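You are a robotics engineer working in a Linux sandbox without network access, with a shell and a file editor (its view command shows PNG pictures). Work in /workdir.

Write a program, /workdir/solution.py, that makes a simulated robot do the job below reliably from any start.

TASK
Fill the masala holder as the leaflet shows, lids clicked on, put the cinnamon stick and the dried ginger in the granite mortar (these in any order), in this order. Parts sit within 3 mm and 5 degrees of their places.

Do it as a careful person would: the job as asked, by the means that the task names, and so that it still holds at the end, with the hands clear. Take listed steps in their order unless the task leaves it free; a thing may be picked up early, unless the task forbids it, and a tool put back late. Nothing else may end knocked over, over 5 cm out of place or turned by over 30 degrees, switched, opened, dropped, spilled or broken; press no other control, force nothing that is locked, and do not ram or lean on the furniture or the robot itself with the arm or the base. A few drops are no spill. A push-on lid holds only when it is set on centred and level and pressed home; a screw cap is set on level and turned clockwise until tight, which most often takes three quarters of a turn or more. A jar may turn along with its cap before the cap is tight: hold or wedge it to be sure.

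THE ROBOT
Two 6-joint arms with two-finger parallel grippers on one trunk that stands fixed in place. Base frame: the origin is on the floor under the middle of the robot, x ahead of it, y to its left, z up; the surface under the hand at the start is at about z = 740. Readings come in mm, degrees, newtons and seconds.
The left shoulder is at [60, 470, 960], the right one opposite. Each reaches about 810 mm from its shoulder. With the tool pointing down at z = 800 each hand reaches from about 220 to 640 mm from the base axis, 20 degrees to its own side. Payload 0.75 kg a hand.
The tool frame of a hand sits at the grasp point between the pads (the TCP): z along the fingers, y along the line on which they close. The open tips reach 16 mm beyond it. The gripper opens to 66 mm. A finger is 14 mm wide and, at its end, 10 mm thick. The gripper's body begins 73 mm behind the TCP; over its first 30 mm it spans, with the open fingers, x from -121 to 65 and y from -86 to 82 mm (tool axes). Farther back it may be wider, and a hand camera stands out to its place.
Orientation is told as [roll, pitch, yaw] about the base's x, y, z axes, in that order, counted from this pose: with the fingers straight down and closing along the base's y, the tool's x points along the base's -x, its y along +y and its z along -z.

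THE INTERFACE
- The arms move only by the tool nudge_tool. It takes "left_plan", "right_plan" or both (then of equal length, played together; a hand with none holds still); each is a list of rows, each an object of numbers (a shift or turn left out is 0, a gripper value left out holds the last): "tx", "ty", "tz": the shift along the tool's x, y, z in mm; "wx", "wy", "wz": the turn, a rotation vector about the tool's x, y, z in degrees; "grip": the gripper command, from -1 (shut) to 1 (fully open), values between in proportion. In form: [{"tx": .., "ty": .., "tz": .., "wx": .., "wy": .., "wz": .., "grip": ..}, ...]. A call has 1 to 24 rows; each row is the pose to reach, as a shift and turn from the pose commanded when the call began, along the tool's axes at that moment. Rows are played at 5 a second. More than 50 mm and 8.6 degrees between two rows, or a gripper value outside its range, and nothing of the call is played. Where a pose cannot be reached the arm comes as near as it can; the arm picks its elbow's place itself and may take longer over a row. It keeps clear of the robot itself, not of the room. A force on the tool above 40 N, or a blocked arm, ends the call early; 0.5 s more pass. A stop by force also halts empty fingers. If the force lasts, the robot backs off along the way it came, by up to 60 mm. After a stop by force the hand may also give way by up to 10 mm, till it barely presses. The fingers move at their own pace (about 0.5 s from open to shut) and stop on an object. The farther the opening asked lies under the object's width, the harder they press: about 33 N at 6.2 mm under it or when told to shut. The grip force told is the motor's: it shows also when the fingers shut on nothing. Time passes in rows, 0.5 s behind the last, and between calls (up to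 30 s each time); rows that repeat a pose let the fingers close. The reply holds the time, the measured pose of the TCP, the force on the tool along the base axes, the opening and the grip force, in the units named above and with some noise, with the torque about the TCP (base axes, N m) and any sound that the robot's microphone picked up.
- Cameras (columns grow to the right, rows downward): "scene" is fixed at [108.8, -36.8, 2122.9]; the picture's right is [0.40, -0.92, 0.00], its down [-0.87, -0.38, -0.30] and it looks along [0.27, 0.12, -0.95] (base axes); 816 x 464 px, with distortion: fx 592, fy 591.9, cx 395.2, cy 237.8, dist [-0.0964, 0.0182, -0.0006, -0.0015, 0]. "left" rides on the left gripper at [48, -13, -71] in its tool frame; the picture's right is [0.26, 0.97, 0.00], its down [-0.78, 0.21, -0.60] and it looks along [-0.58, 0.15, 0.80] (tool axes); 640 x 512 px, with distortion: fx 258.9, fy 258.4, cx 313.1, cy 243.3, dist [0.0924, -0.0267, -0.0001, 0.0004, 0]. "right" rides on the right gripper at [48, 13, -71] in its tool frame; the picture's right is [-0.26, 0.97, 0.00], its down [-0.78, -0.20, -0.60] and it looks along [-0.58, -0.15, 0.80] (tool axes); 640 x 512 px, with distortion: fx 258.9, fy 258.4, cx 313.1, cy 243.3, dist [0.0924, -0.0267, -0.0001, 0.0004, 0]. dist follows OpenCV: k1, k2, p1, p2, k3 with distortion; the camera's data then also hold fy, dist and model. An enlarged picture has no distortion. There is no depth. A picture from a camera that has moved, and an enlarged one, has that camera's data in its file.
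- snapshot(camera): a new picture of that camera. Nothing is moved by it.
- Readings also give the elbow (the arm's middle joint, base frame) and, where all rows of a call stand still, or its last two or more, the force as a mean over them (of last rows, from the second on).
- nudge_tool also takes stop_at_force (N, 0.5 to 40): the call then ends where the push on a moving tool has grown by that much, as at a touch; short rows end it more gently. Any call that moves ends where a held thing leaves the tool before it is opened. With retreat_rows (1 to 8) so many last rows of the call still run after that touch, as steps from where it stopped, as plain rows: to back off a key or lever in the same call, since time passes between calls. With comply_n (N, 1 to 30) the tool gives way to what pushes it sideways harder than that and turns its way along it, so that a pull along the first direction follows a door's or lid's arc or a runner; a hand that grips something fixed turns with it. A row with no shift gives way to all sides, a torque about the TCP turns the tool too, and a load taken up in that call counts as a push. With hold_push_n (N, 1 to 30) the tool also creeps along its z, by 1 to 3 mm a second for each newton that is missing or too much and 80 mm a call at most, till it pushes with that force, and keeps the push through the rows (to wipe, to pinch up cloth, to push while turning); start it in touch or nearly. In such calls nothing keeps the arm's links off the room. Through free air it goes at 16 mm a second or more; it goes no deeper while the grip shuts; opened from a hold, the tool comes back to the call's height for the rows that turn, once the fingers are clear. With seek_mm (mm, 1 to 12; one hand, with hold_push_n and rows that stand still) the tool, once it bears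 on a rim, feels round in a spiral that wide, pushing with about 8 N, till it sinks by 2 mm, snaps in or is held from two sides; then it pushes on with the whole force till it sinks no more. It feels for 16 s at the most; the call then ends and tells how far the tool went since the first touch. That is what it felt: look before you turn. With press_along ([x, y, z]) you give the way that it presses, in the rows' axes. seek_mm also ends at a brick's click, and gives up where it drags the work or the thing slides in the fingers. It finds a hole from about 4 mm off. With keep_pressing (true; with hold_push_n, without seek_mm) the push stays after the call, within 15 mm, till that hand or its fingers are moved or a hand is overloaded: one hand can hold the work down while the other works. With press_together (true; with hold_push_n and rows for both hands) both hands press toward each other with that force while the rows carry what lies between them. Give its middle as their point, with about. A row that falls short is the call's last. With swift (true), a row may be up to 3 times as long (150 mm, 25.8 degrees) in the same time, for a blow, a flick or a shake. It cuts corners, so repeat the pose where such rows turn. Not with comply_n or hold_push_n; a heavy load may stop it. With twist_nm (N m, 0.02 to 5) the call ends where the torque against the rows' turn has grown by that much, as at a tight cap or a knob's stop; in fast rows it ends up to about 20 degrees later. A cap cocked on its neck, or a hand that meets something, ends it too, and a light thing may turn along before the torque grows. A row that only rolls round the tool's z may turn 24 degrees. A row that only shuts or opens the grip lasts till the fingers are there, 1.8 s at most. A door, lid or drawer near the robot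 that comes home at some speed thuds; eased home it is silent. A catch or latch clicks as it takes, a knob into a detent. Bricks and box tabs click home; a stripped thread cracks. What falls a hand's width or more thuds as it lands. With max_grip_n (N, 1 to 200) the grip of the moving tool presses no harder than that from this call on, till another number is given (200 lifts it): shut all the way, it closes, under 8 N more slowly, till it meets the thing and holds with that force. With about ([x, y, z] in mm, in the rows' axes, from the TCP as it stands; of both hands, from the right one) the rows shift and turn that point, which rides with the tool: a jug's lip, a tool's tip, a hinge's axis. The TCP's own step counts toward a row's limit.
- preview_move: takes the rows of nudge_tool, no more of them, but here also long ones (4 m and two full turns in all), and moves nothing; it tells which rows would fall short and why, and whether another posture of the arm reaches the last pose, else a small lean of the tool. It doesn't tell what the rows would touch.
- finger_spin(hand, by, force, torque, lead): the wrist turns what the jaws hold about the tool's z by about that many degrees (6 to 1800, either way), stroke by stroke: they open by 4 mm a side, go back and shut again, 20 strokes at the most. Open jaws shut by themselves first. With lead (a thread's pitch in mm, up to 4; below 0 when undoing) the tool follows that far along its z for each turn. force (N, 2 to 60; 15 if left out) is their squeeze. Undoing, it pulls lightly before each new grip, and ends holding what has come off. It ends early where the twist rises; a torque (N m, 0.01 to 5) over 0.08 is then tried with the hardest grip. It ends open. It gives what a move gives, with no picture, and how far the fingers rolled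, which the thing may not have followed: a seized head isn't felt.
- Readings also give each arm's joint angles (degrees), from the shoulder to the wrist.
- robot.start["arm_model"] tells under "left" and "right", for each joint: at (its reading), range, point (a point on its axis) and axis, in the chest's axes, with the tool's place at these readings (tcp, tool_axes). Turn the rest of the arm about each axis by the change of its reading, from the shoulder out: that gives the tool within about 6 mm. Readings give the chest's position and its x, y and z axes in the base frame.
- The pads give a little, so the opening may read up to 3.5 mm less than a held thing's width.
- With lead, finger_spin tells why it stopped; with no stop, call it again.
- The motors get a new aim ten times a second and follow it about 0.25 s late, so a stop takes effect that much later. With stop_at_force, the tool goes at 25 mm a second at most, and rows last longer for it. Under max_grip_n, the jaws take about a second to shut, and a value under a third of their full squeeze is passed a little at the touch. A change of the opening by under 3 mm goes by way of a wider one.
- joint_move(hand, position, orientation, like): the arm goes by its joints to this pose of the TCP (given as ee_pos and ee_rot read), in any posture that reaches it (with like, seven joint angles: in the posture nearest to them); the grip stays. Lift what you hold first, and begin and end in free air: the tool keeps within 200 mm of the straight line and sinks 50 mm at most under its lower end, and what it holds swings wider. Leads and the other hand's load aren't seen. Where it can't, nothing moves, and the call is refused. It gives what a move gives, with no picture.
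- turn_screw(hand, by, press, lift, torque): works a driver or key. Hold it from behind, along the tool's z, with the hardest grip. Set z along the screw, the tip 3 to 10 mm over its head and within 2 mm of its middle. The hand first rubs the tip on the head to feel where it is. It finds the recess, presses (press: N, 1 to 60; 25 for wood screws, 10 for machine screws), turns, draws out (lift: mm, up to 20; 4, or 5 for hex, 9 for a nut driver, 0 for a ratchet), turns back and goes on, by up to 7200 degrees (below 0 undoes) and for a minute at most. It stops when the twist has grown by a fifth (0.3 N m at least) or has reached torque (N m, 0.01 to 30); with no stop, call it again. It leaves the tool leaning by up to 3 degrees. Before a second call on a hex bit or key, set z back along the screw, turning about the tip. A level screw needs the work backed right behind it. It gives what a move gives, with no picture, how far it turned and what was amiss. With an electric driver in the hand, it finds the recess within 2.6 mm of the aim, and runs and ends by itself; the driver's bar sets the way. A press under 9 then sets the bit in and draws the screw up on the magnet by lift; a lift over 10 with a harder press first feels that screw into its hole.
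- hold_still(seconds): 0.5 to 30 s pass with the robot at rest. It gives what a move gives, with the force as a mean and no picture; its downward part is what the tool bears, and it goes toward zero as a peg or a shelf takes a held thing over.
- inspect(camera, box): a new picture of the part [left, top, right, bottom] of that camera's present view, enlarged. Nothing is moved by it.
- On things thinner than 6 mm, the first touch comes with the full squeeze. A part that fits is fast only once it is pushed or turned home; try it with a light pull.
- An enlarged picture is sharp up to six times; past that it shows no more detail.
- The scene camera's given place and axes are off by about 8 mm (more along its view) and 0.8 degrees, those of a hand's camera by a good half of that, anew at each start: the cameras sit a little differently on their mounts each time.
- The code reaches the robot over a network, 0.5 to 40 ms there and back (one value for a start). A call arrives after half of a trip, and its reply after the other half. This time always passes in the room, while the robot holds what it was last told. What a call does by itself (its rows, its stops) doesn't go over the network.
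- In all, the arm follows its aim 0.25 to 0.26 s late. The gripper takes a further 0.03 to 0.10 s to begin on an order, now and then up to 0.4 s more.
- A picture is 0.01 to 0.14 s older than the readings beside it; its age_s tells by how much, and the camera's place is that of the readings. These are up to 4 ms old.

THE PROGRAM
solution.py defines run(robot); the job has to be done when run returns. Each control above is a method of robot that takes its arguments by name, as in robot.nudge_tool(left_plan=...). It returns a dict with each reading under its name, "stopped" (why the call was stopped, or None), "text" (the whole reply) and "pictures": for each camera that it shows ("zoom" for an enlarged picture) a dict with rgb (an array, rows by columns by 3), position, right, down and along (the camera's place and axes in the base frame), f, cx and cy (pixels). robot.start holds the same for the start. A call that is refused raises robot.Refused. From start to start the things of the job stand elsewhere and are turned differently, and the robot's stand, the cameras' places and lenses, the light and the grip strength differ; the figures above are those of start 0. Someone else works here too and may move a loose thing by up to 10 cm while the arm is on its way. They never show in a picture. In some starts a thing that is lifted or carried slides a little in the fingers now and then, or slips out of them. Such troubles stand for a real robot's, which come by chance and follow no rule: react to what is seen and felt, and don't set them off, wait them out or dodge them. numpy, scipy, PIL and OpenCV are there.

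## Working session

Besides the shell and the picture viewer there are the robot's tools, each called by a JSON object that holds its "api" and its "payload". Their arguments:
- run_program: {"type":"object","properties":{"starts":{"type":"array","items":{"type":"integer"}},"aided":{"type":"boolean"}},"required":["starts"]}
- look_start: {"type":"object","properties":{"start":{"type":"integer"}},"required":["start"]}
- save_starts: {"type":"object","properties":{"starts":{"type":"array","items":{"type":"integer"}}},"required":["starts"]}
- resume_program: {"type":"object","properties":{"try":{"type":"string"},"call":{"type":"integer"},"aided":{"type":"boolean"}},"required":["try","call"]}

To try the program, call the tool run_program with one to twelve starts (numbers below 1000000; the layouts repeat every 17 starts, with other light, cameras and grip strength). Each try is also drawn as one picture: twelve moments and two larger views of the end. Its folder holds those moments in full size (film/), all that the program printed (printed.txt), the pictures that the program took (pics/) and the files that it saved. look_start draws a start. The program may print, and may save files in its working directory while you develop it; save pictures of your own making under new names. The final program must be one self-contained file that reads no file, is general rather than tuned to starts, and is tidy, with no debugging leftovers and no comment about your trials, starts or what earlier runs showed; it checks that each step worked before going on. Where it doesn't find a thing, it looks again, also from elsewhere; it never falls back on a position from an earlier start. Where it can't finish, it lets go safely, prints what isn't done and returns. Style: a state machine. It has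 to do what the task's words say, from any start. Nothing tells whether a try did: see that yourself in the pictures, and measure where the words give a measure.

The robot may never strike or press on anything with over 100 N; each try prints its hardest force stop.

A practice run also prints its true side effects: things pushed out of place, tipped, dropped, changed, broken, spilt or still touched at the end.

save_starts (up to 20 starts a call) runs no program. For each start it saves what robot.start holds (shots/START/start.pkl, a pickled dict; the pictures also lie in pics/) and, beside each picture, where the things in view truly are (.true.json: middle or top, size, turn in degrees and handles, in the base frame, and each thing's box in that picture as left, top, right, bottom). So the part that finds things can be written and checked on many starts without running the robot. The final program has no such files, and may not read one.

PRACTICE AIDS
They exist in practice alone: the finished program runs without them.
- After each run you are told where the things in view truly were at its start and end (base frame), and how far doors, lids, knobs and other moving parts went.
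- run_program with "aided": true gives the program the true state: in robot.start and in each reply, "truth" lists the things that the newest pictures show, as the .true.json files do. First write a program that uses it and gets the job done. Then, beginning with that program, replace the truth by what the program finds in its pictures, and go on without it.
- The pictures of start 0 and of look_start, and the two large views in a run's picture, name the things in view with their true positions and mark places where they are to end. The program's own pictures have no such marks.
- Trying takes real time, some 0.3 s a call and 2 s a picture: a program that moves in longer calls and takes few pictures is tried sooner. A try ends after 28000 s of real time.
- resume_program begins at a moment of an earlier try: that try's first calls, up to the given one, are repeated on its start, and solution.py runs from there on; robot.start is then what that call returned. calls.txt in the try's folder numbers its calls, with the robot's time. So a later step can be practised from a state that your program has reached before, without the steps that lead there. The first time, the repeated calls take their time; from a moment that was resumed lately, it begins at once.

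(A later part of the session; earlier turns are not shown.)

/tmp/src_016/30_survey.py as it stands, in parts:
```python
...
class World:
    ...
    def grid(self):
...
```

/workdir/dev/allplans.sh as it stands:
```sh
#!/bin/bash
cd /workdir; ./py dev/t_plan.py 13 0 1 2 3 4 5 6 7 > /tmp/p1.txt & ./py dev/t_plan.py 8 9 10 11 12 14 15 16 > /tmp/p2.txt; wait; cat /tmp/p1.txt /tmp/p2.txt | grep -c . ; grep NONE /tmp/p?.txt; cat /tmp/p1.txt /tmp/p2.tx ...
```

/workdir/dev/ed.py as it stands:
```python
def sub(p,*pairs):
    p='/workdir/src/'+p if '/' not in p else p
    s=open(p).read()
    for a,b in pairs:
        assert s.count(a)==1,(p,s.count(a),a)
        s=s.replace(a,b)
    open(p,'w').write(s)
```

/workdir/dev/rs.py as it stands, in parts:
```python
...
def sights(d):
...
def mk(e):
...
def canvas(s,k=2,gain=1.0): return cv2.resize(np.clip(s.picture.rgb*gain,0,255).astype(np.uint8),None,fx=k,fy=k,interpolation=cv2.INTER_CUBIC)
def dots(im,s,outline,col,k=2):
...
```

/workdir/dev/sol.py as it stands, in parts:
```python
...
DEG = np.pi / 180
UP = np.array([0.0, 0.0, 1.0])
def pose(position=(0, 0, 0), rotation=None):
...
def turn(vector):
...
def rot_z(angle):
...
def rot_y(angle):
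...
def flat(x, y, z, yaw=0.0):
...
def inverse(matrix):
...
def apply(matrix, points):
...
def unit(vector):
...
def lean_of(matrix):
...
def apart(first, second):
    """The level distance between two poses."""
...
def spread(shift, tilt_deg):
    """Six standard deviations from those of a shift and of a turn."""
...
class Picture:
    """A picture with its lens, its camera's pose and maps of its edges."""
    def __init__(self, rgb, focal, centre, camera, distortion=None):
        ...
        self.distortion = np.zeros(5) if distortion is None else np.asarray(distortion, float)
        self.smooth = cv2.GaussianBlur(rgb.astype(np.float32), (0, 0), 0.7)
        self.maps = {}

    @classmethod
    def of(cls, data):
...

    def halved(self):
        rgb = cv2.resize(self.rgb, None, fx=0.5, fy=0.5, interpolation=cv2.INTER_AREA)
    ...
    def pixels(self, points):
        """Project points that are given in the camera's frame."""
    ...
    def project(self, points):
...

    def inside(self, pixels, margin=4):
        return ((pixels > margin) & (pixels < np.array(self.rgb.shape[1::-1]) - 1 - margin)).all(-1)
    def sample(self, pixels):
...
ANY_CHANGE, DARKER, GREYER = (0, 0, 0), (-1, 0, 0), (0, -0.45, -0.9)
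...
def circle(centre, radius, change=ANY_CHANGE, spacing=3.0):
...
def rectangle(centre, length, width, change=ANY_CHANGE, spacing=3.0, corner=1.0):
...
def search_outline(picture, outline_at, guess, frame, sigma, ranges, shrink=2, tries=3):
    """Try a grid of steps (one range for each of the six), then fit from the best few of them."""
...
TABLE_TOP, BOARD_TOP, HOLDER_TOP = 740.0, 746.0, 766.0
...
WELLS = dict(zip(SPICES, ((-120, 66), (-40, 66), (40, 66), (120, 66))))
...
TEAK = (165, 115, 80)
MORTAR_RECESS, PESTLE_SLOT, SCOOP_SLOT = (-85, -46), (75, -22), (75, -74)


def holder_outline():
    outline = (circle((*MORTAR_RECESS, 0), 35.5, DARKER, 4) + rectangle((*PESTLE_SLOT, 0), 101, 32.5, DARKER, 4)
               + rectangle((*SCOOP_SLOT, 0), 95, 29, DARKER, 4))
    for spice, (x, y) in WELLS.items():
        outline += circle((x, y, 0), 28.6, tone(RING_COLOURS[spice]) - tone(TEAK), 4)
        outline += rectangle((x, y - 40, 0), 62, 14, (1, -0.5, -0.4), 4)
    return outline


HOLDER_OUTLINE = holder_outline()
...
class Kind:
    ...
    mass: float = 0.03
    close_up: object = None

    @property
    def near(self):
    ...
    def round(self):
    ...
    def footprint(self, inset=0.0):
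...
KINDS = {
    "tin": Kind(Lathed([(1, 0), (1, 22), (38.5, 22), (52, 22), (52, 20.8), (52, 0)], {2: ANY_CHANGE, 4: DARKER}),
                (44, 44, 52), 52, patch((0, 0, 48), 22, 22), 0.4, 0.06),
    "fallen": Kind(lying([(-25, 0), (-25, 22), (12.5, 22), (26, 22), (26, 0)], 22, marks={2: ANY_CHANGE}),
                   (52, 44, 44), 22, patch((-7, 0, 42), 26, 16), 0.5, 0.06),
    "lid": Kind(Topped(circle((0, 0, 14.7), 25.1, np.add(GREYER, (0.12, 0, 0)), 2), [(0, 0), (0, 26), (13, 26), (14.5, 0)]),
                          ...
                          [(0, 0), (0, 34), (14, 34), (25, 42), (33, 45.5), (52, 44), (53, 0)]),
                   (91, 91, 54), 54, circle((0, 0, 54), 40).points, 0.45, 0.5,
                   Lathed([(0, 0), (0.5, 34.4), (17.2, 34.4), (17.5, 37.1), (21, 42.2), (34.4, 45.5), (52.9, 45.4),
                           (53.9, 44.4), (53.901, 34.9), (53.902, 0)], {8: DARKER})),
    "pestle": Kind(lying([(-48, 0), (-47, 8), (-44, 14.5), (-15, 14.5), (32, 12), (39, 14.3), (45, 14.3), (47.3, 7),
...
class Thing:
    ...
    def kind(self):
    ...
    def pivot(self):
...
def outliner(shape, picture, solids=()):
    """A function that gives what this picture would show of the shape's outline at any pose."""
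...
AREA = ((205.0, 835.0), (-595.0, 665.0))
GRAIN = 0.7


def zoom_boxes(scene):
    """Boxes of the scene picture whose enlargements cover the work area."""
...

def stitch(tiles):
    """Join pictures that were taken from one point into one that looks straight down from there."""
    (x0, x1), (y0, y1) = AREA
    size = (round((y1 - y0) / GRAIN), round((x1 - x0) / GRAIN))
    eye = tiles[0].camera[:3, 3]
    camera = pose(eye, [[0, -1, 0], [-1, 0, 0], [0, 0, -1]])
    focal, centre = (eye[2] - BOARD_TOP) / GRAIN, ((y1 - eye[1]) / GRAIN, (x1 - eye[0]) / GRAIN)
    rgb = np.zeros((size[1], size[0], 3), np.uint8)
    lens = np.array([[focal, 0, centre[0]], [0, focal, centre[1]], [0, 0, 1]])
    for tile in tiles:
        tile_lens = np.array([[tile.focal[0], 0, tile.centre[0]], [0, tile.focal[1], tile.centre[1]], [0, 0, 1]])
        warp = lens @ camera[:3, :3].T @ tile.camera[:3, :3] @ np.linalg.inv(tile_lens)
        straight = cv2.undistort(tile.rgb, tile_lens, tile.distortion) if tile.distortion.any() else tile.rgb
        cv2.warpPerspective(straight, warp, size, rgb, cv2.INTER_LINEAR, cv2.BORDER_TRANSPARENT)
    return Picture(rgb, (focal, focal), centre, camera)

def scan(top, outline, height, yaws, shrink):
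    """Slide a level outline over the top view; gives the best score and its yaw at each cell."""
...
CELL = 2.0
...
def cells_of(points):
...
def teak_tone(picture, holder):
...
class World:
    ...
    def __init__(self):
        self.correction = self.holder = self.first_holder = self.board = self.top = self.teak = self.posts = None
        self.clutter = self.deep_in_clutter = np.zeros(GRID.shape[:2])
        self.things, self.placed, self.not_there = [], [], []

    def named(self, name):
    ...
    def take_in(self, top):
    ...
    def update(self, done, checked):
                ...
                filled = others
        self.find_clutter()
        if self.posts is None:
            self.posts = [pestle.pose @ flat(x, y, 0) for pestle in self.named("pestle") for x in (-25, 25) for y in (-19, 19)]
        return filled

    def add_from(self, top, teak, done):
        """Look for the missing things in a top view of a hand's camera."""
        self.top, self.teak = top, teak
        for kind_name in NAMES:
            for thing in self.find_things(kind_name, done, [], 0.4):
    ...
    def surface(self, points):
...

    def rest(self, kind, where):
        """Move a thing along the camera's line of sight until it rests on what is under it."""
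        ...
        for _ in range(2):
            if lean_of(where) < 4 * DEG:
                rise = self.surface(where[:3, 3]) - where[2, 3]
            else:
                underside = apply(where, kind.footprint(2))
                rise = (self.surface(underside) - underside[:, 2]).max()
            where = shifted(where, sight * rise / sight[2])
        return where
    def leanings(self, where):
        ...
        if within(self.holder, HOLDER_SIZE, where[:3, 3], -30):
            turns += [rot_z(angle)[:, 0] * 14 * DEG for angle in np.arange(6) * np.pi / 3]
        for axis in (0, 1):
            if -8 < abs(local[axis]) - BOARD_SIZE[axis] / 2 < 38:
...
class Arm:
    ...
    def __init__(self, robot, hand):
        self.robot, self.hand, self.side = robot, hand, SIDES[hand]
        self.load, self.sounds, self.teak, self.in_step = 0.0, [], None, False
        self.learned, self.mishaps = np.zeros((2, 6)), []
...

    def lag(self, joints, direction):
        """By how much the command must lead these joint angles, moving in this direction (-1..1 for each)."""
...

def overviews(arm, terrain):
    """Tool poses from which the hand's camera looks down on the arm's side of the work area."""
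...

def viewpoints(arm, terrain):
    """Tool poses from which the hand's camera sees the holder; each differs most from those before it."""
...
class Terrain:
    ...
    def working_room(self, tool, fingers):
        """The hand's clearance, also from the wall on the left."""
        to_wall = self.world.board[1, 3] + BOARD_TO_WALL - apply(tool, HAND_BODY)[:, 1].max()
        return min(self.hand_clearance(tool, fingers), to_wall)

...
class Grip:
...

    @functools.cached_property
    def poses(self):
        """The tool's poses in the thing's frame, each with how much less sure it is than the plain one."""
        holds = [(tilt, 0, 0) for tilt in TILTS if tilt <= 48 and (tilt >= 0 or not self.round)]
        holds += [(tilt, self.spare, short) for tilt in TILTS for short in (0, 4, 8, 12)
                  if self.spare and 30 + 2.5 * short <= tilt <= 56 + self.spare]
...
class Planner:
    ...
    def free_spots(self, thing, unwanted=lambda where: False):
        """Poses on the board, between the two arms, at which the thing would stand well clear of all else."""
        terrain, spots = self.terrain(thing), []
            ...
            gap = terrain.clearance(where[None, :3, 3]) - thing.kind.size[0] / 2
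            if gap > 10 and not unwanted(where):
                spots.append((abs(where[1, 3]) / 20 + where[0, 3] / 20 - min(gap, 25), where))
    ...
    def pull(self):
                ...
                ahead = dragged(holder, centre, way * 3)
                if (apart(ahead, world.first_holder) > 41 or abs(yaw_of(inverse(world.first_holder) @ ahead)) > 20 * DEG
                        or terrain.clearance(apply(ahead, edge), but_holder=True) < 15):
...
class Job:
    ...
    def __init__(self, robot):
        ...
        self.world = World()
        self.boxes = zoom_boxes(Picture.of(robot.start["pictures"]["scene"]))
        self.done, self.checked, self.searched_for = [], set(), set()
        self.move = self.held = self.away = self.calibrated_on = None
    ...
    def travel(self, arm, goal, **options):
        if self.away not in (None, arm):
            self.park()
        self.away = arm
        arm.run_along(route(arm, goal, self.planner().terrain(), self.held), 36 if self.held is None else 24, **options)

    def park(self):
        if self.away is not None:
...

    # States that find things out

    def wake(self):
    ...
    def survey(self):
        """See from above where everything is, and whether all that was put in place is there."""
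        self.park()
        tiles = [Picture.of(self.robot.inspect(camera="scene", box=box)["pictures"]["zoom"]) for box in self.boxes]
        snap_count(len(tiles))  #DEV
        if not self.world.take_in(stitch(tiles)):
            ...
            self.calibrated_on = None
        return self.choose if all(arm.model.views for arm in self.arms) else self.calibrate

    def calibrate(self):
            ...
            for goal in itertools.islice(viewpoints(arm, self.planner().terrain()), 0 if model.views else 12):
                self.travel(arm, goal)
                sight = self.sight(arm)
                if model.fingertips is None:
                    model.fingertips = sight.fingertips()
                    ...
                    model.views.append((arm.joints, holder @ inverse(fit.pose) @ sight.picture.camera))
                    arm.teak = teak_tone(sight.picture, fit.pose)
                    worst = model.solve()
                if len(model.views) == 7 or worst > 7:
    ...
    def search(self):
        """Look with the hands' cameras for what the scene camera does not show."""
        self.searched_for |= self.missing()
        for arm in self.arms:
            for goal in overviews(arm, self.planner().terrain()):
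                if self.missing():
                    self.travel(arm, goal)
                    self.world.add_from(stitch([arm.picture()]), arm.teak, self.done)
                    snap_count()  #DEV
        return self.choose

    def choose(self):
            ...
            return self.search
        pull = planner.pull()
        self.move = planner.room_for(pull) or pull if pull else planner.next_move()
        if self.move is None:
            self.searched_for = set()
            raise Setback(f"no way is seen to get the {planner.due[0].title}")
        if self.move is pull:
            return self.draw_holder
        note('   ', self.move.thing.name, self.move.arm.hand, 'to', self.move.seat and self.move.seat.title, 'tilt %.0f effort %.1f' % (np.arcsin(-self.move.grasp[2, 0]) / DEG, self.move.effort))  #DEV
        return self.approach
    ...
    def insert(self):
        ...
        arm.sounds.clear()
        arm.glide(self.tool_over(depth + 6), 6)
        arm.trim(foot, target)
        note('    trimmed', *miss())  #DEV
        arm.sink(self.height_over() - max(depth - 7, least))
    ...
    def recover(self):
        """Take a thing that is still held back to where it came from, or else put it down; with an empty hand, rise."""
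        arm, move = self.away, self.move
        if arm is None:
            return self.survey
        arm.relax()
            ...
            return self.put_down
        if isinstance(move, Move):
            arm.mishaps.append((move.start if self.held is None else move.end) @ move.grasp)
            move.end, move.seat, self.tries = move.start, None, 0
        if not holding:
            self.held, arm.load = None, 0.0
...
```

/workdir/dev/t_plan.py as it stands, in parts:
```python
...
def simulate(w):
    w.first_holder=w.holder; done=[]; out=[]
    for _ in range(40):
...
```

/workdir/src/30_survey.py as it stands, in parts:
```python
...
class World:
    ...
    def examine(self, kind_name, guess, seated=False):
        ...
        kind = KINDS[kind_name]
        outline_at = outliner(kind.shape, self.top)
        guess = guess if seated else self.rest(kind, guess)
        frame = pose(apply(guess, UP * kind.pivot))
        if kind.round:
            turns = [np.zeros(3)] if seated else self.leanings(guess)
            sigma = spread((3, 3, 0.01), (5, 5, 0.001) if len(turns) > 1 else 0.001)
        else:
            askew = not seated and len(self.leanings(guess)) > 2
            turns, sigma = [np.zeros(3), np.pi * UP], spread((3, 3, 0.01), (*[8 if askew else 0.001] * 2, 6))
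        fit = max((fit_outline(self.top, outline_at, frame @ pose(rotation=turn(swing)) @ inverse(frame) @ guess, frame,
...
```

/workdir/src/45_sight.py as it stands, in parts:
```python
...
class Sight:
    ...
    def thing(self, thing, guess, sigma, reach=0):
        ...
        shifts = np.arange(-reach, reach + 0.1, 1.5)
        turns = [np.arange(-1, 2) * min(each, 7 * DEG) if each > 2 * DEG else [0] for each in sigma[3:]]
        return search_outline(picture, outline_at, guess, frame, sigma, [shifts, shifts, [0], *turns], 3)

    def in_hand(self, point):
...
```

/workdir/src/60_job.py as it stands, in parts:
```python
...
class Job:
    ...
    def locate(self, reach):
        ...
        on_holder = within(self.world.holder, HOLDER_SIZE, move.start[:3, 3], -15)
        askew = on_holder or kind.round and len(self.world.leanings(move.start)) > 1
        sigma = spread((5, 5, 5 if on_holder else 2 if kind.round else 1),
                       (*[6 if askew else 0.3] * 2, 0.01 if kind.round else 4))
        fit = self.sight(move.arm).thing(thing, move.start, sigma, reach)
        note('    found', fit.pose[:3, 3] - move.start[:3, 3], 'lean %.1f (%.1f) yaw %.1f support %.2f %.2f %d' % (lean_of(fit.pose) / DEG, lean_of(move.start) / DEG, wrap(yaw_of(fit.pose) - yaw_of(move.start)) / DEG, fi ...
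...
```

```bash
cd /workdir; cp -r src /tmp/src_021; cat > /tmp/e.py <<'E'
from ed import sub
sub('10_picture.py',
('''    def inside(self, pixels, margin=4):''','''    def from_plane(self, height):
        """The homography from places on a level plane to undistorted pixels."""
        lens = np.array([[self.focal[0], 0, self.centre[0]], [0, self.focal[1], self.centre[1]], [0, 0, 1]])
        return lens @ (inverse(self.camera) @ flat(0, 0, height))[:3, [0, 1, 3]]

    def inside(self, pixels, margin=4):'''))
s=open('src/30_survey.py').read()
a=s.index('def stitch'); b=s.index('def scan')
s=s[:a]+'''def stitch(tiles):
    """Join enlargements that were taken from about one point into a picture that looks straight down from there."""
    (x0, x1), (y0, y1) = AREA
    size = (round((y1 - y0) / GRAIN), round((x1 - x0) / GRAIN))
    eye = np.mean([tile.camera[:3, 3] for tile in tiles], 0)
    focal, centre = (eye[2] - BOARD_TOP) / GRAIN, ((y1 - eye[1]) / GRAIN, (x1 - eye[0]) / GRAIN)
    top = Picture(np.zeros((*size[::-1], 3), np.uint8), (focal, focal), centre, pose(eye, LOOKING_DOWN))
    for tile in tiles:
        warp = top.from_plane(BOARD_TOP) @ np.linalg.inv(tile.from_plane(BOARD_TOP))
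        cv2.warpPerspective(tile.rgb, warp, size, top.rgb, cv2.INTER_LINEAR, cv2.BORDER_TRANSPARENT)
    return top


'''+s[b:]
open('src/30_survey.py','w').write(s)
sub('10_picture.py',
('''        self.smooth = cv2.GaussianBlur(rgb.astype(np.float32), (0, 0), 0.7)
        self.maps = {}
''','''        self.maps = {}
'''),
('''    def halved(self):''','''    @functools.cached_property
    def smooth(self):
        return cv2.GaussianBlur(self.rgb.astype(np.float32), (0, 0), 0.7)

    def halved(self):'''))
sub('30_survey.py',
('GRAIN = 0.7\n','GRAIN = 0.7\nLOOKING_DOWN = np.array([[0, -1, 0], [-1, 0, 0], [0, 0, -1]])\n'),
('''        self.clutter = self.deep_in_clutter = np.zeros(GRID.shape[:2])
        self.things, self.placed, self.not_there = [], [], []
''','''        self.clutter = self.deep_in_clutter = self.room_in_view = np.zeros(GRID.shape[:2])
        self.things, self.placed, self.not_there = [], [], []
        self.slack = 0
'''),
('''        self.find_clutter()
''','''        self.find_clutter()
        self.room_in_view = ndimage.distance_transform_edt(self.top.sample(self.top.project(GRID)).any(-1)) * CELL
'''),
('''    def add_from(self, top, teak, done):''','''    def add_from(self, top, done):'''),
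('''        self.top, self.teak = top, teak
''','''        self.top, self.teak = top, teak_tone(top, self.holder)
'''),
('''    def rest(self, kind, where):''','''    def floor(self, points):
        """The same, but with the holder's hollows."""
        return self.surface(points) - HOLLOW_DEPTH * in_hollow(apply(inverse(self.holder), points))

    def rest(self, kind, where):'''),
('''            if lean_of(where) < 4 * DEG:
                rise = self.surface(where[:3, 3]) - where[2, 3]
            else:
                underside = apply(where, kind.footprint(2))
                rise = (self.surface(underside) - underside[:, 2]).max()
''','''            underside = apply(where, kind.footprint(kind.undercut + (5 if lean_of(where) < 4 * DEG else 2)))
            rise = (self.floor(underside) - underside[:, 2]).max()
'''),
('''            turns += [rot_z(angle)[:, 0] * 14 * DEG for angle in np.arange(6) * np.pi / 3]
''','''            turns += [rot_z(index * np.pi / 6)[:, 0] * (13 + 12 * (index % 2)) * DEG for index in range(12)]
'''),
)
sub('20_things.py',
('''(-85, -46), (75, -22), (75, -74)

''','''(-85, -46), (75, -22), (75, -74)
HOLLOW_DEPTH = 12.0


def in_hollow(points):
    """Whether these points, in the holder's frame, lie over a well, the recess or a slot."""
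    hollows = [(centre, 23.5) for centre in WELLS.values()] + [(MORTAR_RECESS, 35.5)]
    slots = [(PESTLE_SLOT, (50.5, 16.2)), (SCOOP_SLOT, (47.5, 14.5))]
    return np.any([np.linalg.norm(points[..., :2] - centre, axis=-1) < radius for centre, radius in hollows]
                  + [(np.abs(points[..., :2] - centre) < half).all(-1) for centre, half in slots], 0)

'''),
('''    close_up: object = None
''','''    close_up: object = None
    undercut: float = 0.0
'''),
('''circle((0, 0, 54), 40).points, 0.45, 0.5,''','''circle((0, 0, 54), 40).points, 0.33, 0.5,'''),
('''(53.902, 0)], {8: DARKER})),''','''(53.902, 0)], {8: DARKER}), 11),'''),
)
s=open('src/45_sight.py').read()
a=s.index('def overviews'); b=s.index('def viewpoints')
s=s[:a]+'''LOOKOUT = np.array([260.0, 240.0, 1260.0])
ABOVE_FINGERS = [[left, 0, left + 220, 160] for left in (0, 210, 420)]


def lookouts(arm):
    """Tool poses from which the hand's camera, always at one high point, sees the work area strip by strip."""
    for pitch in (31, 52, 72):
        rotation = turn((-12 * DEG * arm.side, 0, 0)) @ rot_y(-pitch * DEG) @ rot_z(np.pi) @ LOOKING_DOWN
        yield pose(LOOKOUT * (1, arm.side, 1), rotation) @ inverse(arm.model.mount)


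'''+s[b:]
open('src/45_sight.py','w').write(s)
sub('40_arm.py',
('self.load, self.sounds, self.teak, self.in_step = 0.0, [], None, False','self.load, self.sounds, self.in_step = 0.0, [], False'),
('''    def lag(self, joints, direction):''','''    def enlargement(self, box):
        picture = Picture.of(self.robot.inspect(camera=self.hand, box=box)["pictures"]["zoom"])
        picture.camera = self.tool @ self.model.mount @ inverse(self.reading @ self.model.given_mount) @ picture.camera
        return picture

    def lag(self, joints, direction):'''))
sub('50_plan.py',
('''        """The hand's clearance, also from the wall on the left."""''','''        """The hand's clearance, also from the wall on the left, with whatever slack is allowed."""'''),
('return min(self.hand_clearance(tool, fingers), to_wall)','return min(self.hand_clearance(tool, fingers), to_wall) + self.world.slack'),
('''        """Poses on the board, between the two arms, at which the thing would stand well clear of all else."""''','''        """Poses on the board, between the two arms, at which the thing would stand in full view and clear of all else."""'''),
('''            if gap > 10 and not unwanted(where):''','''            in_view = self.world.room_in_view[cells_of(where[:3, 3])] > thing.kind.size[0] / 2 + 25
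            if gap > 10 and in_view and not unwanted(where):'''),
('apart(ahead, world.first_holder) > 41','apart(ahead, world.first_holder) > 44'),
)
sub('60_job.py',
('''        self.boxes = zoom_boxes(Picture.of(robot.start["pictures"]["scene"]))
''','''        self.scene = Picture.of(robot.start["pictures"]["scene"])
        self.surveyor = None
'''),
('''    # States that find things out
''','''    def top_view(self, arm):
        """The work area as the scene camera sees it or, given an arm, that arm's camera from high above."""
        if arm is None:
            self.park()
            replies = (self.robot.inspect(camera="scene", box=box) for box in zoom_boxes(self.scene))
            snap_count(len(zoom_boxes(self.scene)))  #DEV
            return stitch([Picture.of(reply["pictures"]["zoom"]) for reply in replies])
        tiles = []
        for goal in lookouts(arm):
            self.travel(arm, goal, opening=0)
            tiles += map(arm.enlargement, ABOVE_FINGERS)
        snap_count(len(tiles))  #DEV
        keep(what='lookout', hand=arm.hand, number=snap_count(0), tiles=[(t.focal, t.centre, t.camera) for t in tiles])  #DEV
        return stitch(tiles)

    # States that find things out
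'''),
('''        self.park()
        tiles = [Picture.of(self.robot.inspect(camera="scene", box=box)["pictures"]["zoom"]) for box in self.boxes]
        snap_count(len(tiles))  #DEV
        if not self.world.take_in(stitch(tiles)):
''','''        if not self.world.take_in(self.top_view(self.surveyor)):
'''),
('''        return self.choose if all(arm.model.views for arm in self.arms) else self.calibrate
''','''        if not all(arm.model.views for arm in self.arms):
            return self.calibrate
        if self.surveyor is None and unit(self.scene.camera[:3, 3] - self.world.holder[:3, 3])[2] < np.sin(52 * DEG):
            self.surveyor, self.world = self.arms[0], World()
            return self.survey
        return self.choose
'''),
('''        """See from above where everything is, and whether all that was put in place is there."""''','''        """See from above where everything is, and whether all that was put in place is there.

        Where the scene camera stands too low for that, a hand's camera takes over as soon as it is calibrated.
        """'''),
('''                    arm.teak = teak_tone(sight.picture, fit.pose)
''',''),
('''                self.travel(arm, goal)
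                sight = self.sight(arm)
''','''                self.travel(arm, goal, opening=WIDE_OPEN)
                sight = self.sight(arm)
'''),
('''        """Look with the hands' cameras for what the scene camera does not show."""''','''        """Look with the hands' cameras for what the survey does not show."""'''),
('''            for goal in overviews(arm, self.planner().terrain()):
                if self.missing():
                    self.travel(arm, goal)
                    self.world.add_from(stitch([arm.picture()]), arm.teak, self.done)
                    snap_count()  #DEV
''','''            if self.missing() and arm is not self.surveyor:
                self.world.add_from(self.top_view(arm), self.done)
                note('   ', arm.hand, ' '.join('%s(%.0f,%.0f,%.0f/%.0f)' % (t.name[:3] + '!' * t.fallen, *t.pose[:3, 3], lean_of(t.pose) / DEG) for t in self.world.things if t.seen_by_hand))  #DEV
'''),
('''        pull = planner.pull()
        self.move = planner.room_for(pull) or pull if pull else planner.next_move()
        if self.move is None:
            self.searched_for = set()
            raise Setback(f"no way is seen to get the {planner.due[0].title}")
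''','''        for self.world.slack in (0, 3, 6):
            pull = None if self.missing() or self.world.slack else planner.pull()
            self.move = planner.room_for(pull) or pull if pull else planner.next_move()
            if self.move:
                break
        else:
            self.searched_for = set()
            raise Setback(f"no way is seen to get the {planner.due[0].title}")
'''),
("""'tilt %.0f effort %.1f' % (np.arcsin(-self.move.grasp[2, 0]) / DEG, self.move.effort))""","""'tilt %.0f effort %.1f' % (np.arcsin(-self.move.grasp[2, 0]) / DEG, self.move.effort), 'SLACK' * self.world.slack)"""),
('''        arm.glide(self.tool_over(depth + 6), 6)
        arm.trim(foot, target)
''','''        arm.glide(self.tool_over(depth + 8), 6)
        if self.height_over() > depth + 4:
            arm.trim(foot, target, 1.5, 1)
            arm.sink(self.height_over() - depth - 3)
        arm.trim(foot, target)
'''),
('''        if isinstance(move, Move):
            arm.mishaps''','''        if isinstance(move, Move):
            if self.held and not holding and move.seat and not move.seat.depth:
                self.done.append(move.seat)
            arm.mishaps'''),
('''        """Take a thing that is still held back to where it came from, or else put it down; with an empty hand, rise."""''',
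'''        """Take a thing that is still held back to where it came from, or else put it down; with an empty hand, rise.

        A spice that has slipped out may have fallen into the mortar; the survey will tell.
        """'''),
)
E
./py /tmp/e.py; cat > /tmp/a.py <<'E'
from surv import *
import sol, pickle
class R: pass
r=R(); r.start=pickle.load(open('shots/10/start.pkl','rb'))
arms=[Arm(r,h) for h in SIDES]
ims=[]
for arm in arms:
    tiles=[]
    for k,tool in enumerate(lookouts(arm)):
        print(arm.hand,(arm.model.rough_joints(tool)/DEG).round(), tool[:3,3].round())
        for j,b in enumerate(ABOVE_FINGERS):
            im=np.zeros((160,220,3),np.uint8); im[:]=(60+60*k,60+80*j,120); cv2.rectangle(im,(0,0),(219,159),(255,255,255),1)
            tiles.append(Picture(im,(272,272),(313-b[0],243),tool@arm.model.mount))
    top=stitch(tiles); im=top.rgb
    cv2.polylines(im,[top.project(apply(flat(420,80,746,-np.pi/2),np.array([(-420,-185,0),(420,-185,0),(420,185,0),(-420,185,0)]))).astype(np.int32)],True,(0,0,0),3)
    ims.append(cv2.resize(im,None,fx=.4,fy=.4))
save('/tmp/m.png',grid(ims,2))
d='runs/021_start44'
S=surveys(d); w=World(); w.take_in(top_from(S[0])); w.update([],set())
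print([(t.name,t.pose[:3,3].round()) for t in w.things])
for g in S[-13:-9]:
    w.take_in(top_from(g)); w.update(SEATS[:8],set(SEATS[:8])); print([(t.name,t.pose[:3,3].round(),round(lean_of(t.pose)/DEG)) for t in w.things][:1])
E
./py /tmp/a.py
```

```text
left [-38.  -0.  67. -14. 110. -28.] [ 302.  224. 1187.]
left [-43.  -7.  71.   2.  96. -30.] [ 326.  228. 1206.]
left [-51. -13.  79.  20.  83. -37.] [ 341.  234. 1232.]
right [ 38.  -0.  66.  14. 110.  28.] [ 302. -223. 1187.]
right [43. -7. 71. -2. 96. 30.] [ 326. -228. 1207.]
right [ 51. -13.  78. -20.  83.  37.] [ 341. -233. 1232.]
[('mortar', array([ 333., -271.,  746.])), ('tea', array([714., 347., 740.])), ('pepper', array([466., 261., 746.])), ('clove', array([560., 152., 746.])), ('cardamom', array([656., 168., 746.])), ('lid', array([458., 416., 746.])), ('lid', array([333., 238., 746.])), ('lid', array([395., 333., 746.])), ('lid', array([641., 255., 746.])), ('pestle', array([ 567., -264.,  746.])), ('scoop', array([ 451., -345.,  746.])), ('cinnamon', array([346., 171., 746.])), ('ginger', array([ 514., -169.,  746.]))]
[('mortar', array([422., -50., 770.]), 24)]
[('mortar', array([465., -71., 774.]), 36)]
[('mortar', array([443., -64., 764.]), 14)]
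[('mortar', array([440., -68., 756.]), 4)]
```

View /tmp/m.png

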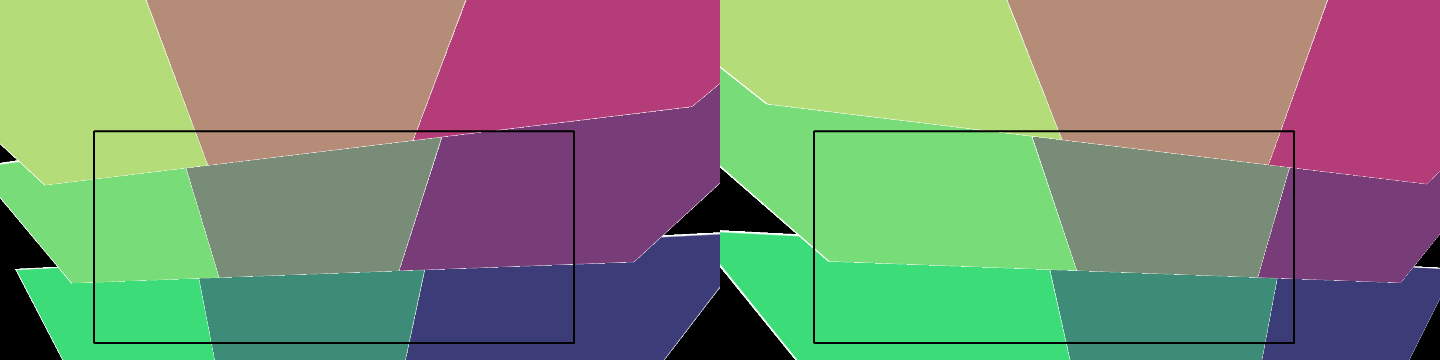

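```bash
cd /workdir; cat > /tmp/e.py <<'E'
from ed import sub
sub('45_sight.py',
('''        turns = [np.arange(-1, 2) * min(each, 7 * DEG) if each > 2 * DEG else [0] for each in sigma[3:]]
        return search_outline(picture, outline_at, guess, frame, sigma, [shifts, shifts, [0], *turns], 3)
''','''        heights = [-8, 0, 8] if sigma[2] > 4 else [0]
        turns = [np.arange(-4, 5) * each / 2 if each > 10 * DEG else [-each, 0, each] if each > 2 * DEG else [0]
                 for each in sigma[3:]]
        return search_outline(picture, outline_at, guess, frame, sigma, [shifts, shifts, heights, *turns], 3, len(heights) + 2)
'''))
sub('60_job.py',
('''        askew = on_holder or kind.round and len(self.world.leanings(move.start)) > 1
        sigma = spread((5, 5, 5 if on_holder else 2 if kind.round else 1),
                       (*[6 if askew else 0.3] * 2, 0.01 if kind.round else 4))
''','''        lean = 6 if on_holder or kind.round and len(self.world.leanings(move.start)) > 1 else 0.3
        if on_holder and kind.round and lean_of(move.start) > 6 * DEG and not thing.measured:
            lean = 16
        sigma = spread((5, 5, 5 if on_holder else 2 if kind.round else 1), (lean, lean, 0.01 if kind.round else 4))
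'''))
E
./py /tmp/e.py; cat > /tmp/a.py <<'E'
from rs import *
from surv import surveys, top_from, call_of
import time
d='runs/021_start44'
S=[e for e in sights(d) if 528<e['call']<556 and not e['held']]
V=surveys(d); w=World(); w.take_in(top_from(V[0])); w.update([],set())
G=[]
for nm in ('top','near'):
  for g in V[-13:-9]:
    w.take_in(top_from(g)); w.update(SEATS[:8],set(SEATS[:8])); p=w.things[0].pose
    if nm=='near':
        K=KINDS['mortar']; sh=K.shape; K.shape=K.close_up; t,sure=w.examine('mortar',pose(w.things[0].pivot()[:3,3]-54*UP)); K.shape=sh; p=t.pose
    G.append(p); print(nm,call_of(g),p[:3,3].round(),(p[:2,2]/DEG).round())
ims=[]
for e in S:
    s=mk(e); m=[t for t in s.things if t.name=='mortar']
    if not m: continue
    for g in (G[0],G[1],G[2],G[6]):
        t0=time.time(); f=s.thing(m[0],g,spread(5,(16,16,.01)),9)
        print(e['call'],f.pose[:3,3].round(),(f.pose[:2,2]/DEG).round(),'%.2f %.2f %d %.1fs'%(f.support,f.weakest,f.count,time.time()-t0))
    im=canvas(s,2,1.2); dots(im,s,outliner(m[0].kind.near,s.picture,s.solids(m[0]))(f.pose),(0,255,0)); ims.append(cv2.resize(im[:800],None,fx=.5,fy=.5,interpolation=cv2.INTER_AREA))
save('/tmp/m.png',grid(ims,3))
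E
./py /tmp/a.py
```

```text
top 491 [422. -50. 770.] [ 11. -21.]
top 510 [465. -71. 774.] [-33.  -1.]
top 528 [443. -64. 764.] [-11.  -8.]
top 566 [440. -68. 756.] [-3. -2.]
near 491 [423. -54. 769.] [ 11. -21.]
near 510 [416. -55. 770.] [ 20. -19.]
near 528 [422. -55. 768.] [ 16. -16.]
near 566 [437. -69. 754.] [ 1. -0.]
539 [421. -54. 768.] [ 17. -17.] 0.86 0.81 148 2.5s
539 [421. -54. 768.] [ 17. -17.] 0.86 0.81 149 2.4s
539 [421. -54. 768.] [ 17. -17.] 0.87 0.82 150 2.5s
539 [421. -54. 768.] [ 17. -17.] 0.85 0.80 147 2.7s
541 [421. -55. 768.] [ 17. -17.] 0.93 0.91 220 2.7s
541 [421. -55. 768.] [ 17. -17.] 0.91 0.90 208 2.2s
541 [421. -55. 768.] [ 17. -17.] 0.92 0.90 221 2.3s
541 [421. -55. 768.] [ 17. -17.] 0.93 0.91 220 2.6s
545 [421. -54. 768.] [ 17. -18.] 0.88 0.84 138 2.5s
545 [429. -47. 768.] [  6. -25.] 0.56 0.48 80 2.5s
545 [421. -54. 768.] [ 18. -18.] 0.88 0.83 136 3.0s
545 [421. -54. 768.] [ 18. -18.] 0.88 0.83 136 2.6s
```

View /tmp/m.png

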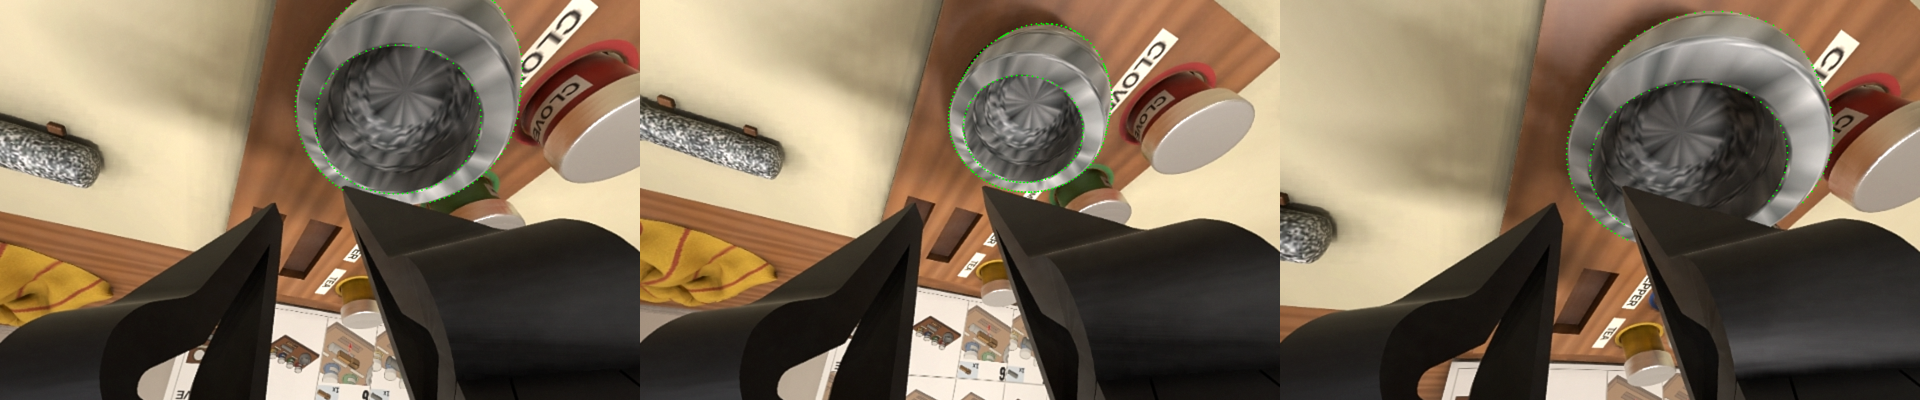

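```bash
cd /workdir; cat > /tmp/e.py <<'E'
from ed import sub
sub('30_survey.py',
('''        outline_at = outliner(kind.shape, self.top)
        guess = guess if seated else self.rest(kind, guess)
        frame = pose(apply(guess, UP * kind.pivot))
''','''        guess = guess if seated else self.rest(kind, guess)
        askew = not seated and len(self.leanings(guess)) > 3
        outline_at = outliner(kind.near if askew else kind.shape, self.top)
        frame = pose(apply(guess, UP * kind.pivot))
'''),
('''            askew = not seated and len(self.leanings(guess)) > 2
''',''))
E
./py /tmp/e.py; for d in runs/019_* runs/021_*; do awk -v d=$d '/scoop (left|right) to scoop/{f=1; print d, $0} f&&/in hand|trimmed|entered|feel|caught|down|check \[/{print} /survey/{f=0}' $d/out.txt | cut -c1-110; done
```

```text
runs/019_start47     scoop right to scoop in its slot tilt 16 effort 4.7
    in hand [-3.31 -0.44 -1.63 -0.06  3.11  0.25] support 0.90 79 width 24.6
    trimmed [ 0.  -0.2 16.2] 0.2 [0.7, 0.2, 0.5] []
    entered [ 0.5  1.1 11.9] 0.2 [-5.2, -6.5, 9.0] []
    feel [0. 0.] [ 0.8  1.6 11.8] 0.3 [-1.5, -3.6, 7.8] []
    feel [0. 0.] [-0.   0.4 12. ] 0.3 [-1.8, -2.7, 5.5] []
    feel [0.35 1.25] [ 0.1  0.5 11.7] 0.2 [1.0, 1.0, 14.6] []
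    feel [-0.91  0.93] [-0.1  0.7 11.8] 0.2 [1.0, -0.6, 11.7] []
    feel [-1.26 -0.33] [-4.5 -2.9  4.8] 1.7 [-0.5, -0.9, 1.0] []
    caught [-4.1 -2.6  2.2] 1.4 [1.0, 1.0, 14.7] []
    down [-4.1 -2.6  2.2] 1.4 [1.0, 1.0, 14.7] []
    check [ 2.53 -1.16  0.34] lean 0.7 yaw -0.1 support 0.78 76 holder 0.78 136 []
runs/019_start48     scoop right to scoop in its slot tilt 0 effort 2.4
    in hand [ 0.23 -0.07  0.86 -0.33  0.24 -0.25] support 1.00 88 width 25.0
    trimmed [ 0.1 -0.1 15.3] 0.2 [1.5, 0.7, 1.6] []
    entered [ 0.  -0.1  5.5] 0.2 [1.2, -0.5, 2.0] []
    down [ 0.  -0.1  5.5] 0.2 [1.2, -0.5, 2.0] []
    check [ 0.91 -0.69 -0.99] lean 2.2 yaw 0.4 support 0.96 105 holder 0.83 189 []
runs/019_start58     scoop right to scoop in its slot tilt 0 effort 2.9
    in hand [ 0.25 -1.07 -0.24 -0.4   1.88 -0.8 ] support 0.98 91 width 24.7
    trimmed [ 0.7  0.8 16.6] 0.3 [-1.5, -1.2, 0.7] []
    entered [0.2 0.8 6.3] 0.3 [-1.3, -1.2, 0.3] []
    down [0.2 0.8 6.3] 0.3 [-1.3, -1.2, 0.3] []
    check [-1.04  0.35  1.09] lean 1.7 yaw 0.1 support 0.91 99 holder 0.79 180 []
runs/021_start35     scoop right to scoop in its slot tilt 0 effort 2.9
    in hand [-1.13 -0.17 -0.32 -0.32  0.28  0.26] support 0.90 72 width 25.0
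    trimmed [-0.2  0.4 15.6] 0.2 [1.0, 0.7, 1.0] []
    entered [ 1.1  0.7 12.6] 0.4 [-4.1, -3.4, 10.7] []
    feel [0. 0.] [ 1.3  0.9 12.4] 0.5 [-0.6, -0.5, 12.3] []
    feel [0. 0.] [ 0.5  0.5 12.4] 0.3 [3.1, 2.4, 10.5] []
    feel [0.35 1.25] [-0.2  0.2 12.4] 0.3 [-0.3, -1.0, 8.9] []
    feel [-0.91  0.93] [-0.4  0.3 12.3] 0.2 [0.6, -1.4, 11.8] []
    feel [-1.26 -0.33] [-0.9 -0.  12. ] 0.2 [5.2, 3.8, 13.2] []
    feel [-0.35 -1.25] [-3.9 -1.9  6.4] 1.0 [0.3, 2.9, 0.9] []
    caught [-3.7 -2.1  3.9] 0.9 [-2.0, -1.4, 6.9] []
    down [-3.7 -2.1  3.9] 0.9 [-2.0, -1.4, 6.9] []
    check [ 1.65 -0.98 -1.08] lean 2.9 yaw -0.7 support 0.96 100 holder 0.81 172 []
runs/021_start45     scoop right to scoop in its slot tilt 8 effort 8.1
    in hand [-4.04 -0.09 -0.92  0.3   4.09 -0.32] support 0.85 79 width 24.8
    trimmed [ 0.1  0.6 14.8] 0.1 [0.4, -0.1, -0.5] []
    entered [ 0.9  0.9 10.9] 0.4 [-3.2, -2.8, 7.2] []
    feel [0. 0.] [ 0.5  0.6 11.1] 0.1 [-1.9, -2.2, 5.8] []
    feel [0. 0.] [ 0.5  0.5 11. ] 0.1 [1.9, 1.9, 7.5] []
    feel [0.35 1.25] [-0.1  0.1 10.9] 0.1 [1.2, 0.9, 8.2] []
    feel [-0.91  0.93] [-0.2  0.4 10.9] 0.3 [1.3, -1.5, 9.6] []
    feel [-1.26 -0.33] [-3.8 -0.8  6.8] 1.3 [1.5, -1.2, 0.9] []
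    caught [-3.9 -1.5  4.5] 1.4 [1.7, -1.1, 6.2] []
    down [-3.9 -1.5  4.5] 1.4 [1.7, -1.1, 6.2] []
    check [ 1.9  -0.74 -0.88] lean 2.1 yaw -0.3 support 0.85 89 holder 0.82 184 []
runs/021_start49     scoop right to scoop in its slot tilt 0 effort 2.6
    in hand [ 0.88 -0.37  0.98  0.04 -0.28  0.72] support 1.00 79 width 24.9
    trimmed [-0.1  0.8 14.3] 0.8 [0.1, 0.6, 1.3] []
    entered [ 1.7  2.5 12.1] 1.2 [-2.5, -1.4, 8.5] []
    feel [0. 0.] [-1.5 -2.9  8.1] 0.5 [-0.7, 0.3, 0.4] []
    caught [-2.4 -3.9  3.6] 0.9 [-0.7, -0.1, 4.5] []
    down [-2.4 -3.9  3.6] 0.9 [-0.7, -0.1, 4.5] []
    check [ 1.95 -1.28 -0.26] lean 1.8 yaw -0.0 support 0.98 104 holder 0.80 168 []
runs/021_start51     scoop right to scoop in its slot tilt 8 effort 3.1
    in hand [-1.56 -0.47 -0.85 -0.05  2.12 -0.64] support 0.94 86 width 25.3
    trimmed [ 0.2 -0.4 15.8] 0.7 [-4.5, -5.6, 0.6] []
    entered [ 1.7  1.9 12.3] 0.7 [-0.2, -0.4, 8.5] []
    feel [0. 0.] [ 0.  -0.5 11.5] 0.7 [1.6, 1.1, 7.5] []
    feel [0. 0.] [ 0.  -0.5 11.5] 0.7 [-2.4, -3.7, 6.2] []
    feel [0.35 1.25] [ 0.1 -0.2 11.5] 0.4 [-2.7, -3.9, 9.4] []
    feel [-0.91  0.93] [ 0.1  1.6 10.6] 0.1 [-3.8, -6.4, 5.8] []
    caught [ 0.3  2.  10. ] 0.3 [0.8, 0.4, 17.3] []
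    feel [-1.26 -0.33] [-0.   2.1 10.1] 0.3 [6.0, 6.8, 13.8] []
    feel [-0.35 -1.25] [-3.9 -3.1  3.3] 1.5 [3.2, 4.4, 3.9] []
    caught [-3.2 -2.1  3.1] 1.3 [-3.8, -3.6, 12.1] []
    down [-3.2 -2.1  3.1] 1.3 [-3.8, -3.6, 12.1] []
    check [-1.44  1.4  -1.27] lean 2.1 yaw 0.3 support 0.94 97 holder 0.82 175 []
runs/021_start59     scoop right to scoop in its slot tilt 0 effort 3.2
    in hand [-2.48  0.06 -1.09 -0.05  1.42  0.87] support 0.88 80 width 24.7
    trimmed [ 0.6  1.1 13.2] 0.4 [-1.2, -1.3, 0.5] []
    entered [ 0.7  1.3 11.3] 0.6 [-4.8, -4.7, 9.0] []
    feel [0. 0.] [ 0.9  1.3 11.4] 0.7 [-1.1, -0.5, 8.7] []
    feel [0. 0.] [ 0.7  0.7 11.4] 0.6 [1.7, 1.9, 9.1] []
    feel [0.35 1.25] [ 0.5  0.6 11.8] 0.6 [0.8, -0.5, 9.1] []
    feel [-0.91  0.93] [-3.7 -2.3  5.6] 0.9 [0.7, -0.5, 1.7] []
    caught [-3.7 -2.6  3.1] 1.0 [0.8, -1.2, 5.5] []
    down [-3.7 -2.6  3.1] 1.0 [0.8, -1.2, 5.5] []
    check [ 1.92 -1.7  -0.4 ] lean 2.2 yaw -0.2 support 0.94 100 holder 0.81 174 []
```

```bash
cd /workdir; cat > /tmp/e.py <<'E'
s=open('dev/t_plan.py').read()
s=s.replace("    w.first_holder=w.holder; done=[]; out=[]","    w.first_holder=w.holder; done=[]; out=[]; w.slack=0; w.room_in_view=np.full(GRID.shape[:2],999.)")
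open('dev/t_plan.py','w').write(s)
E
./py /tmp/e.py; python dev/build.py dev; python -m pyflakes solution.py 2>/dev/null | head
```

```text
2373 lines
```

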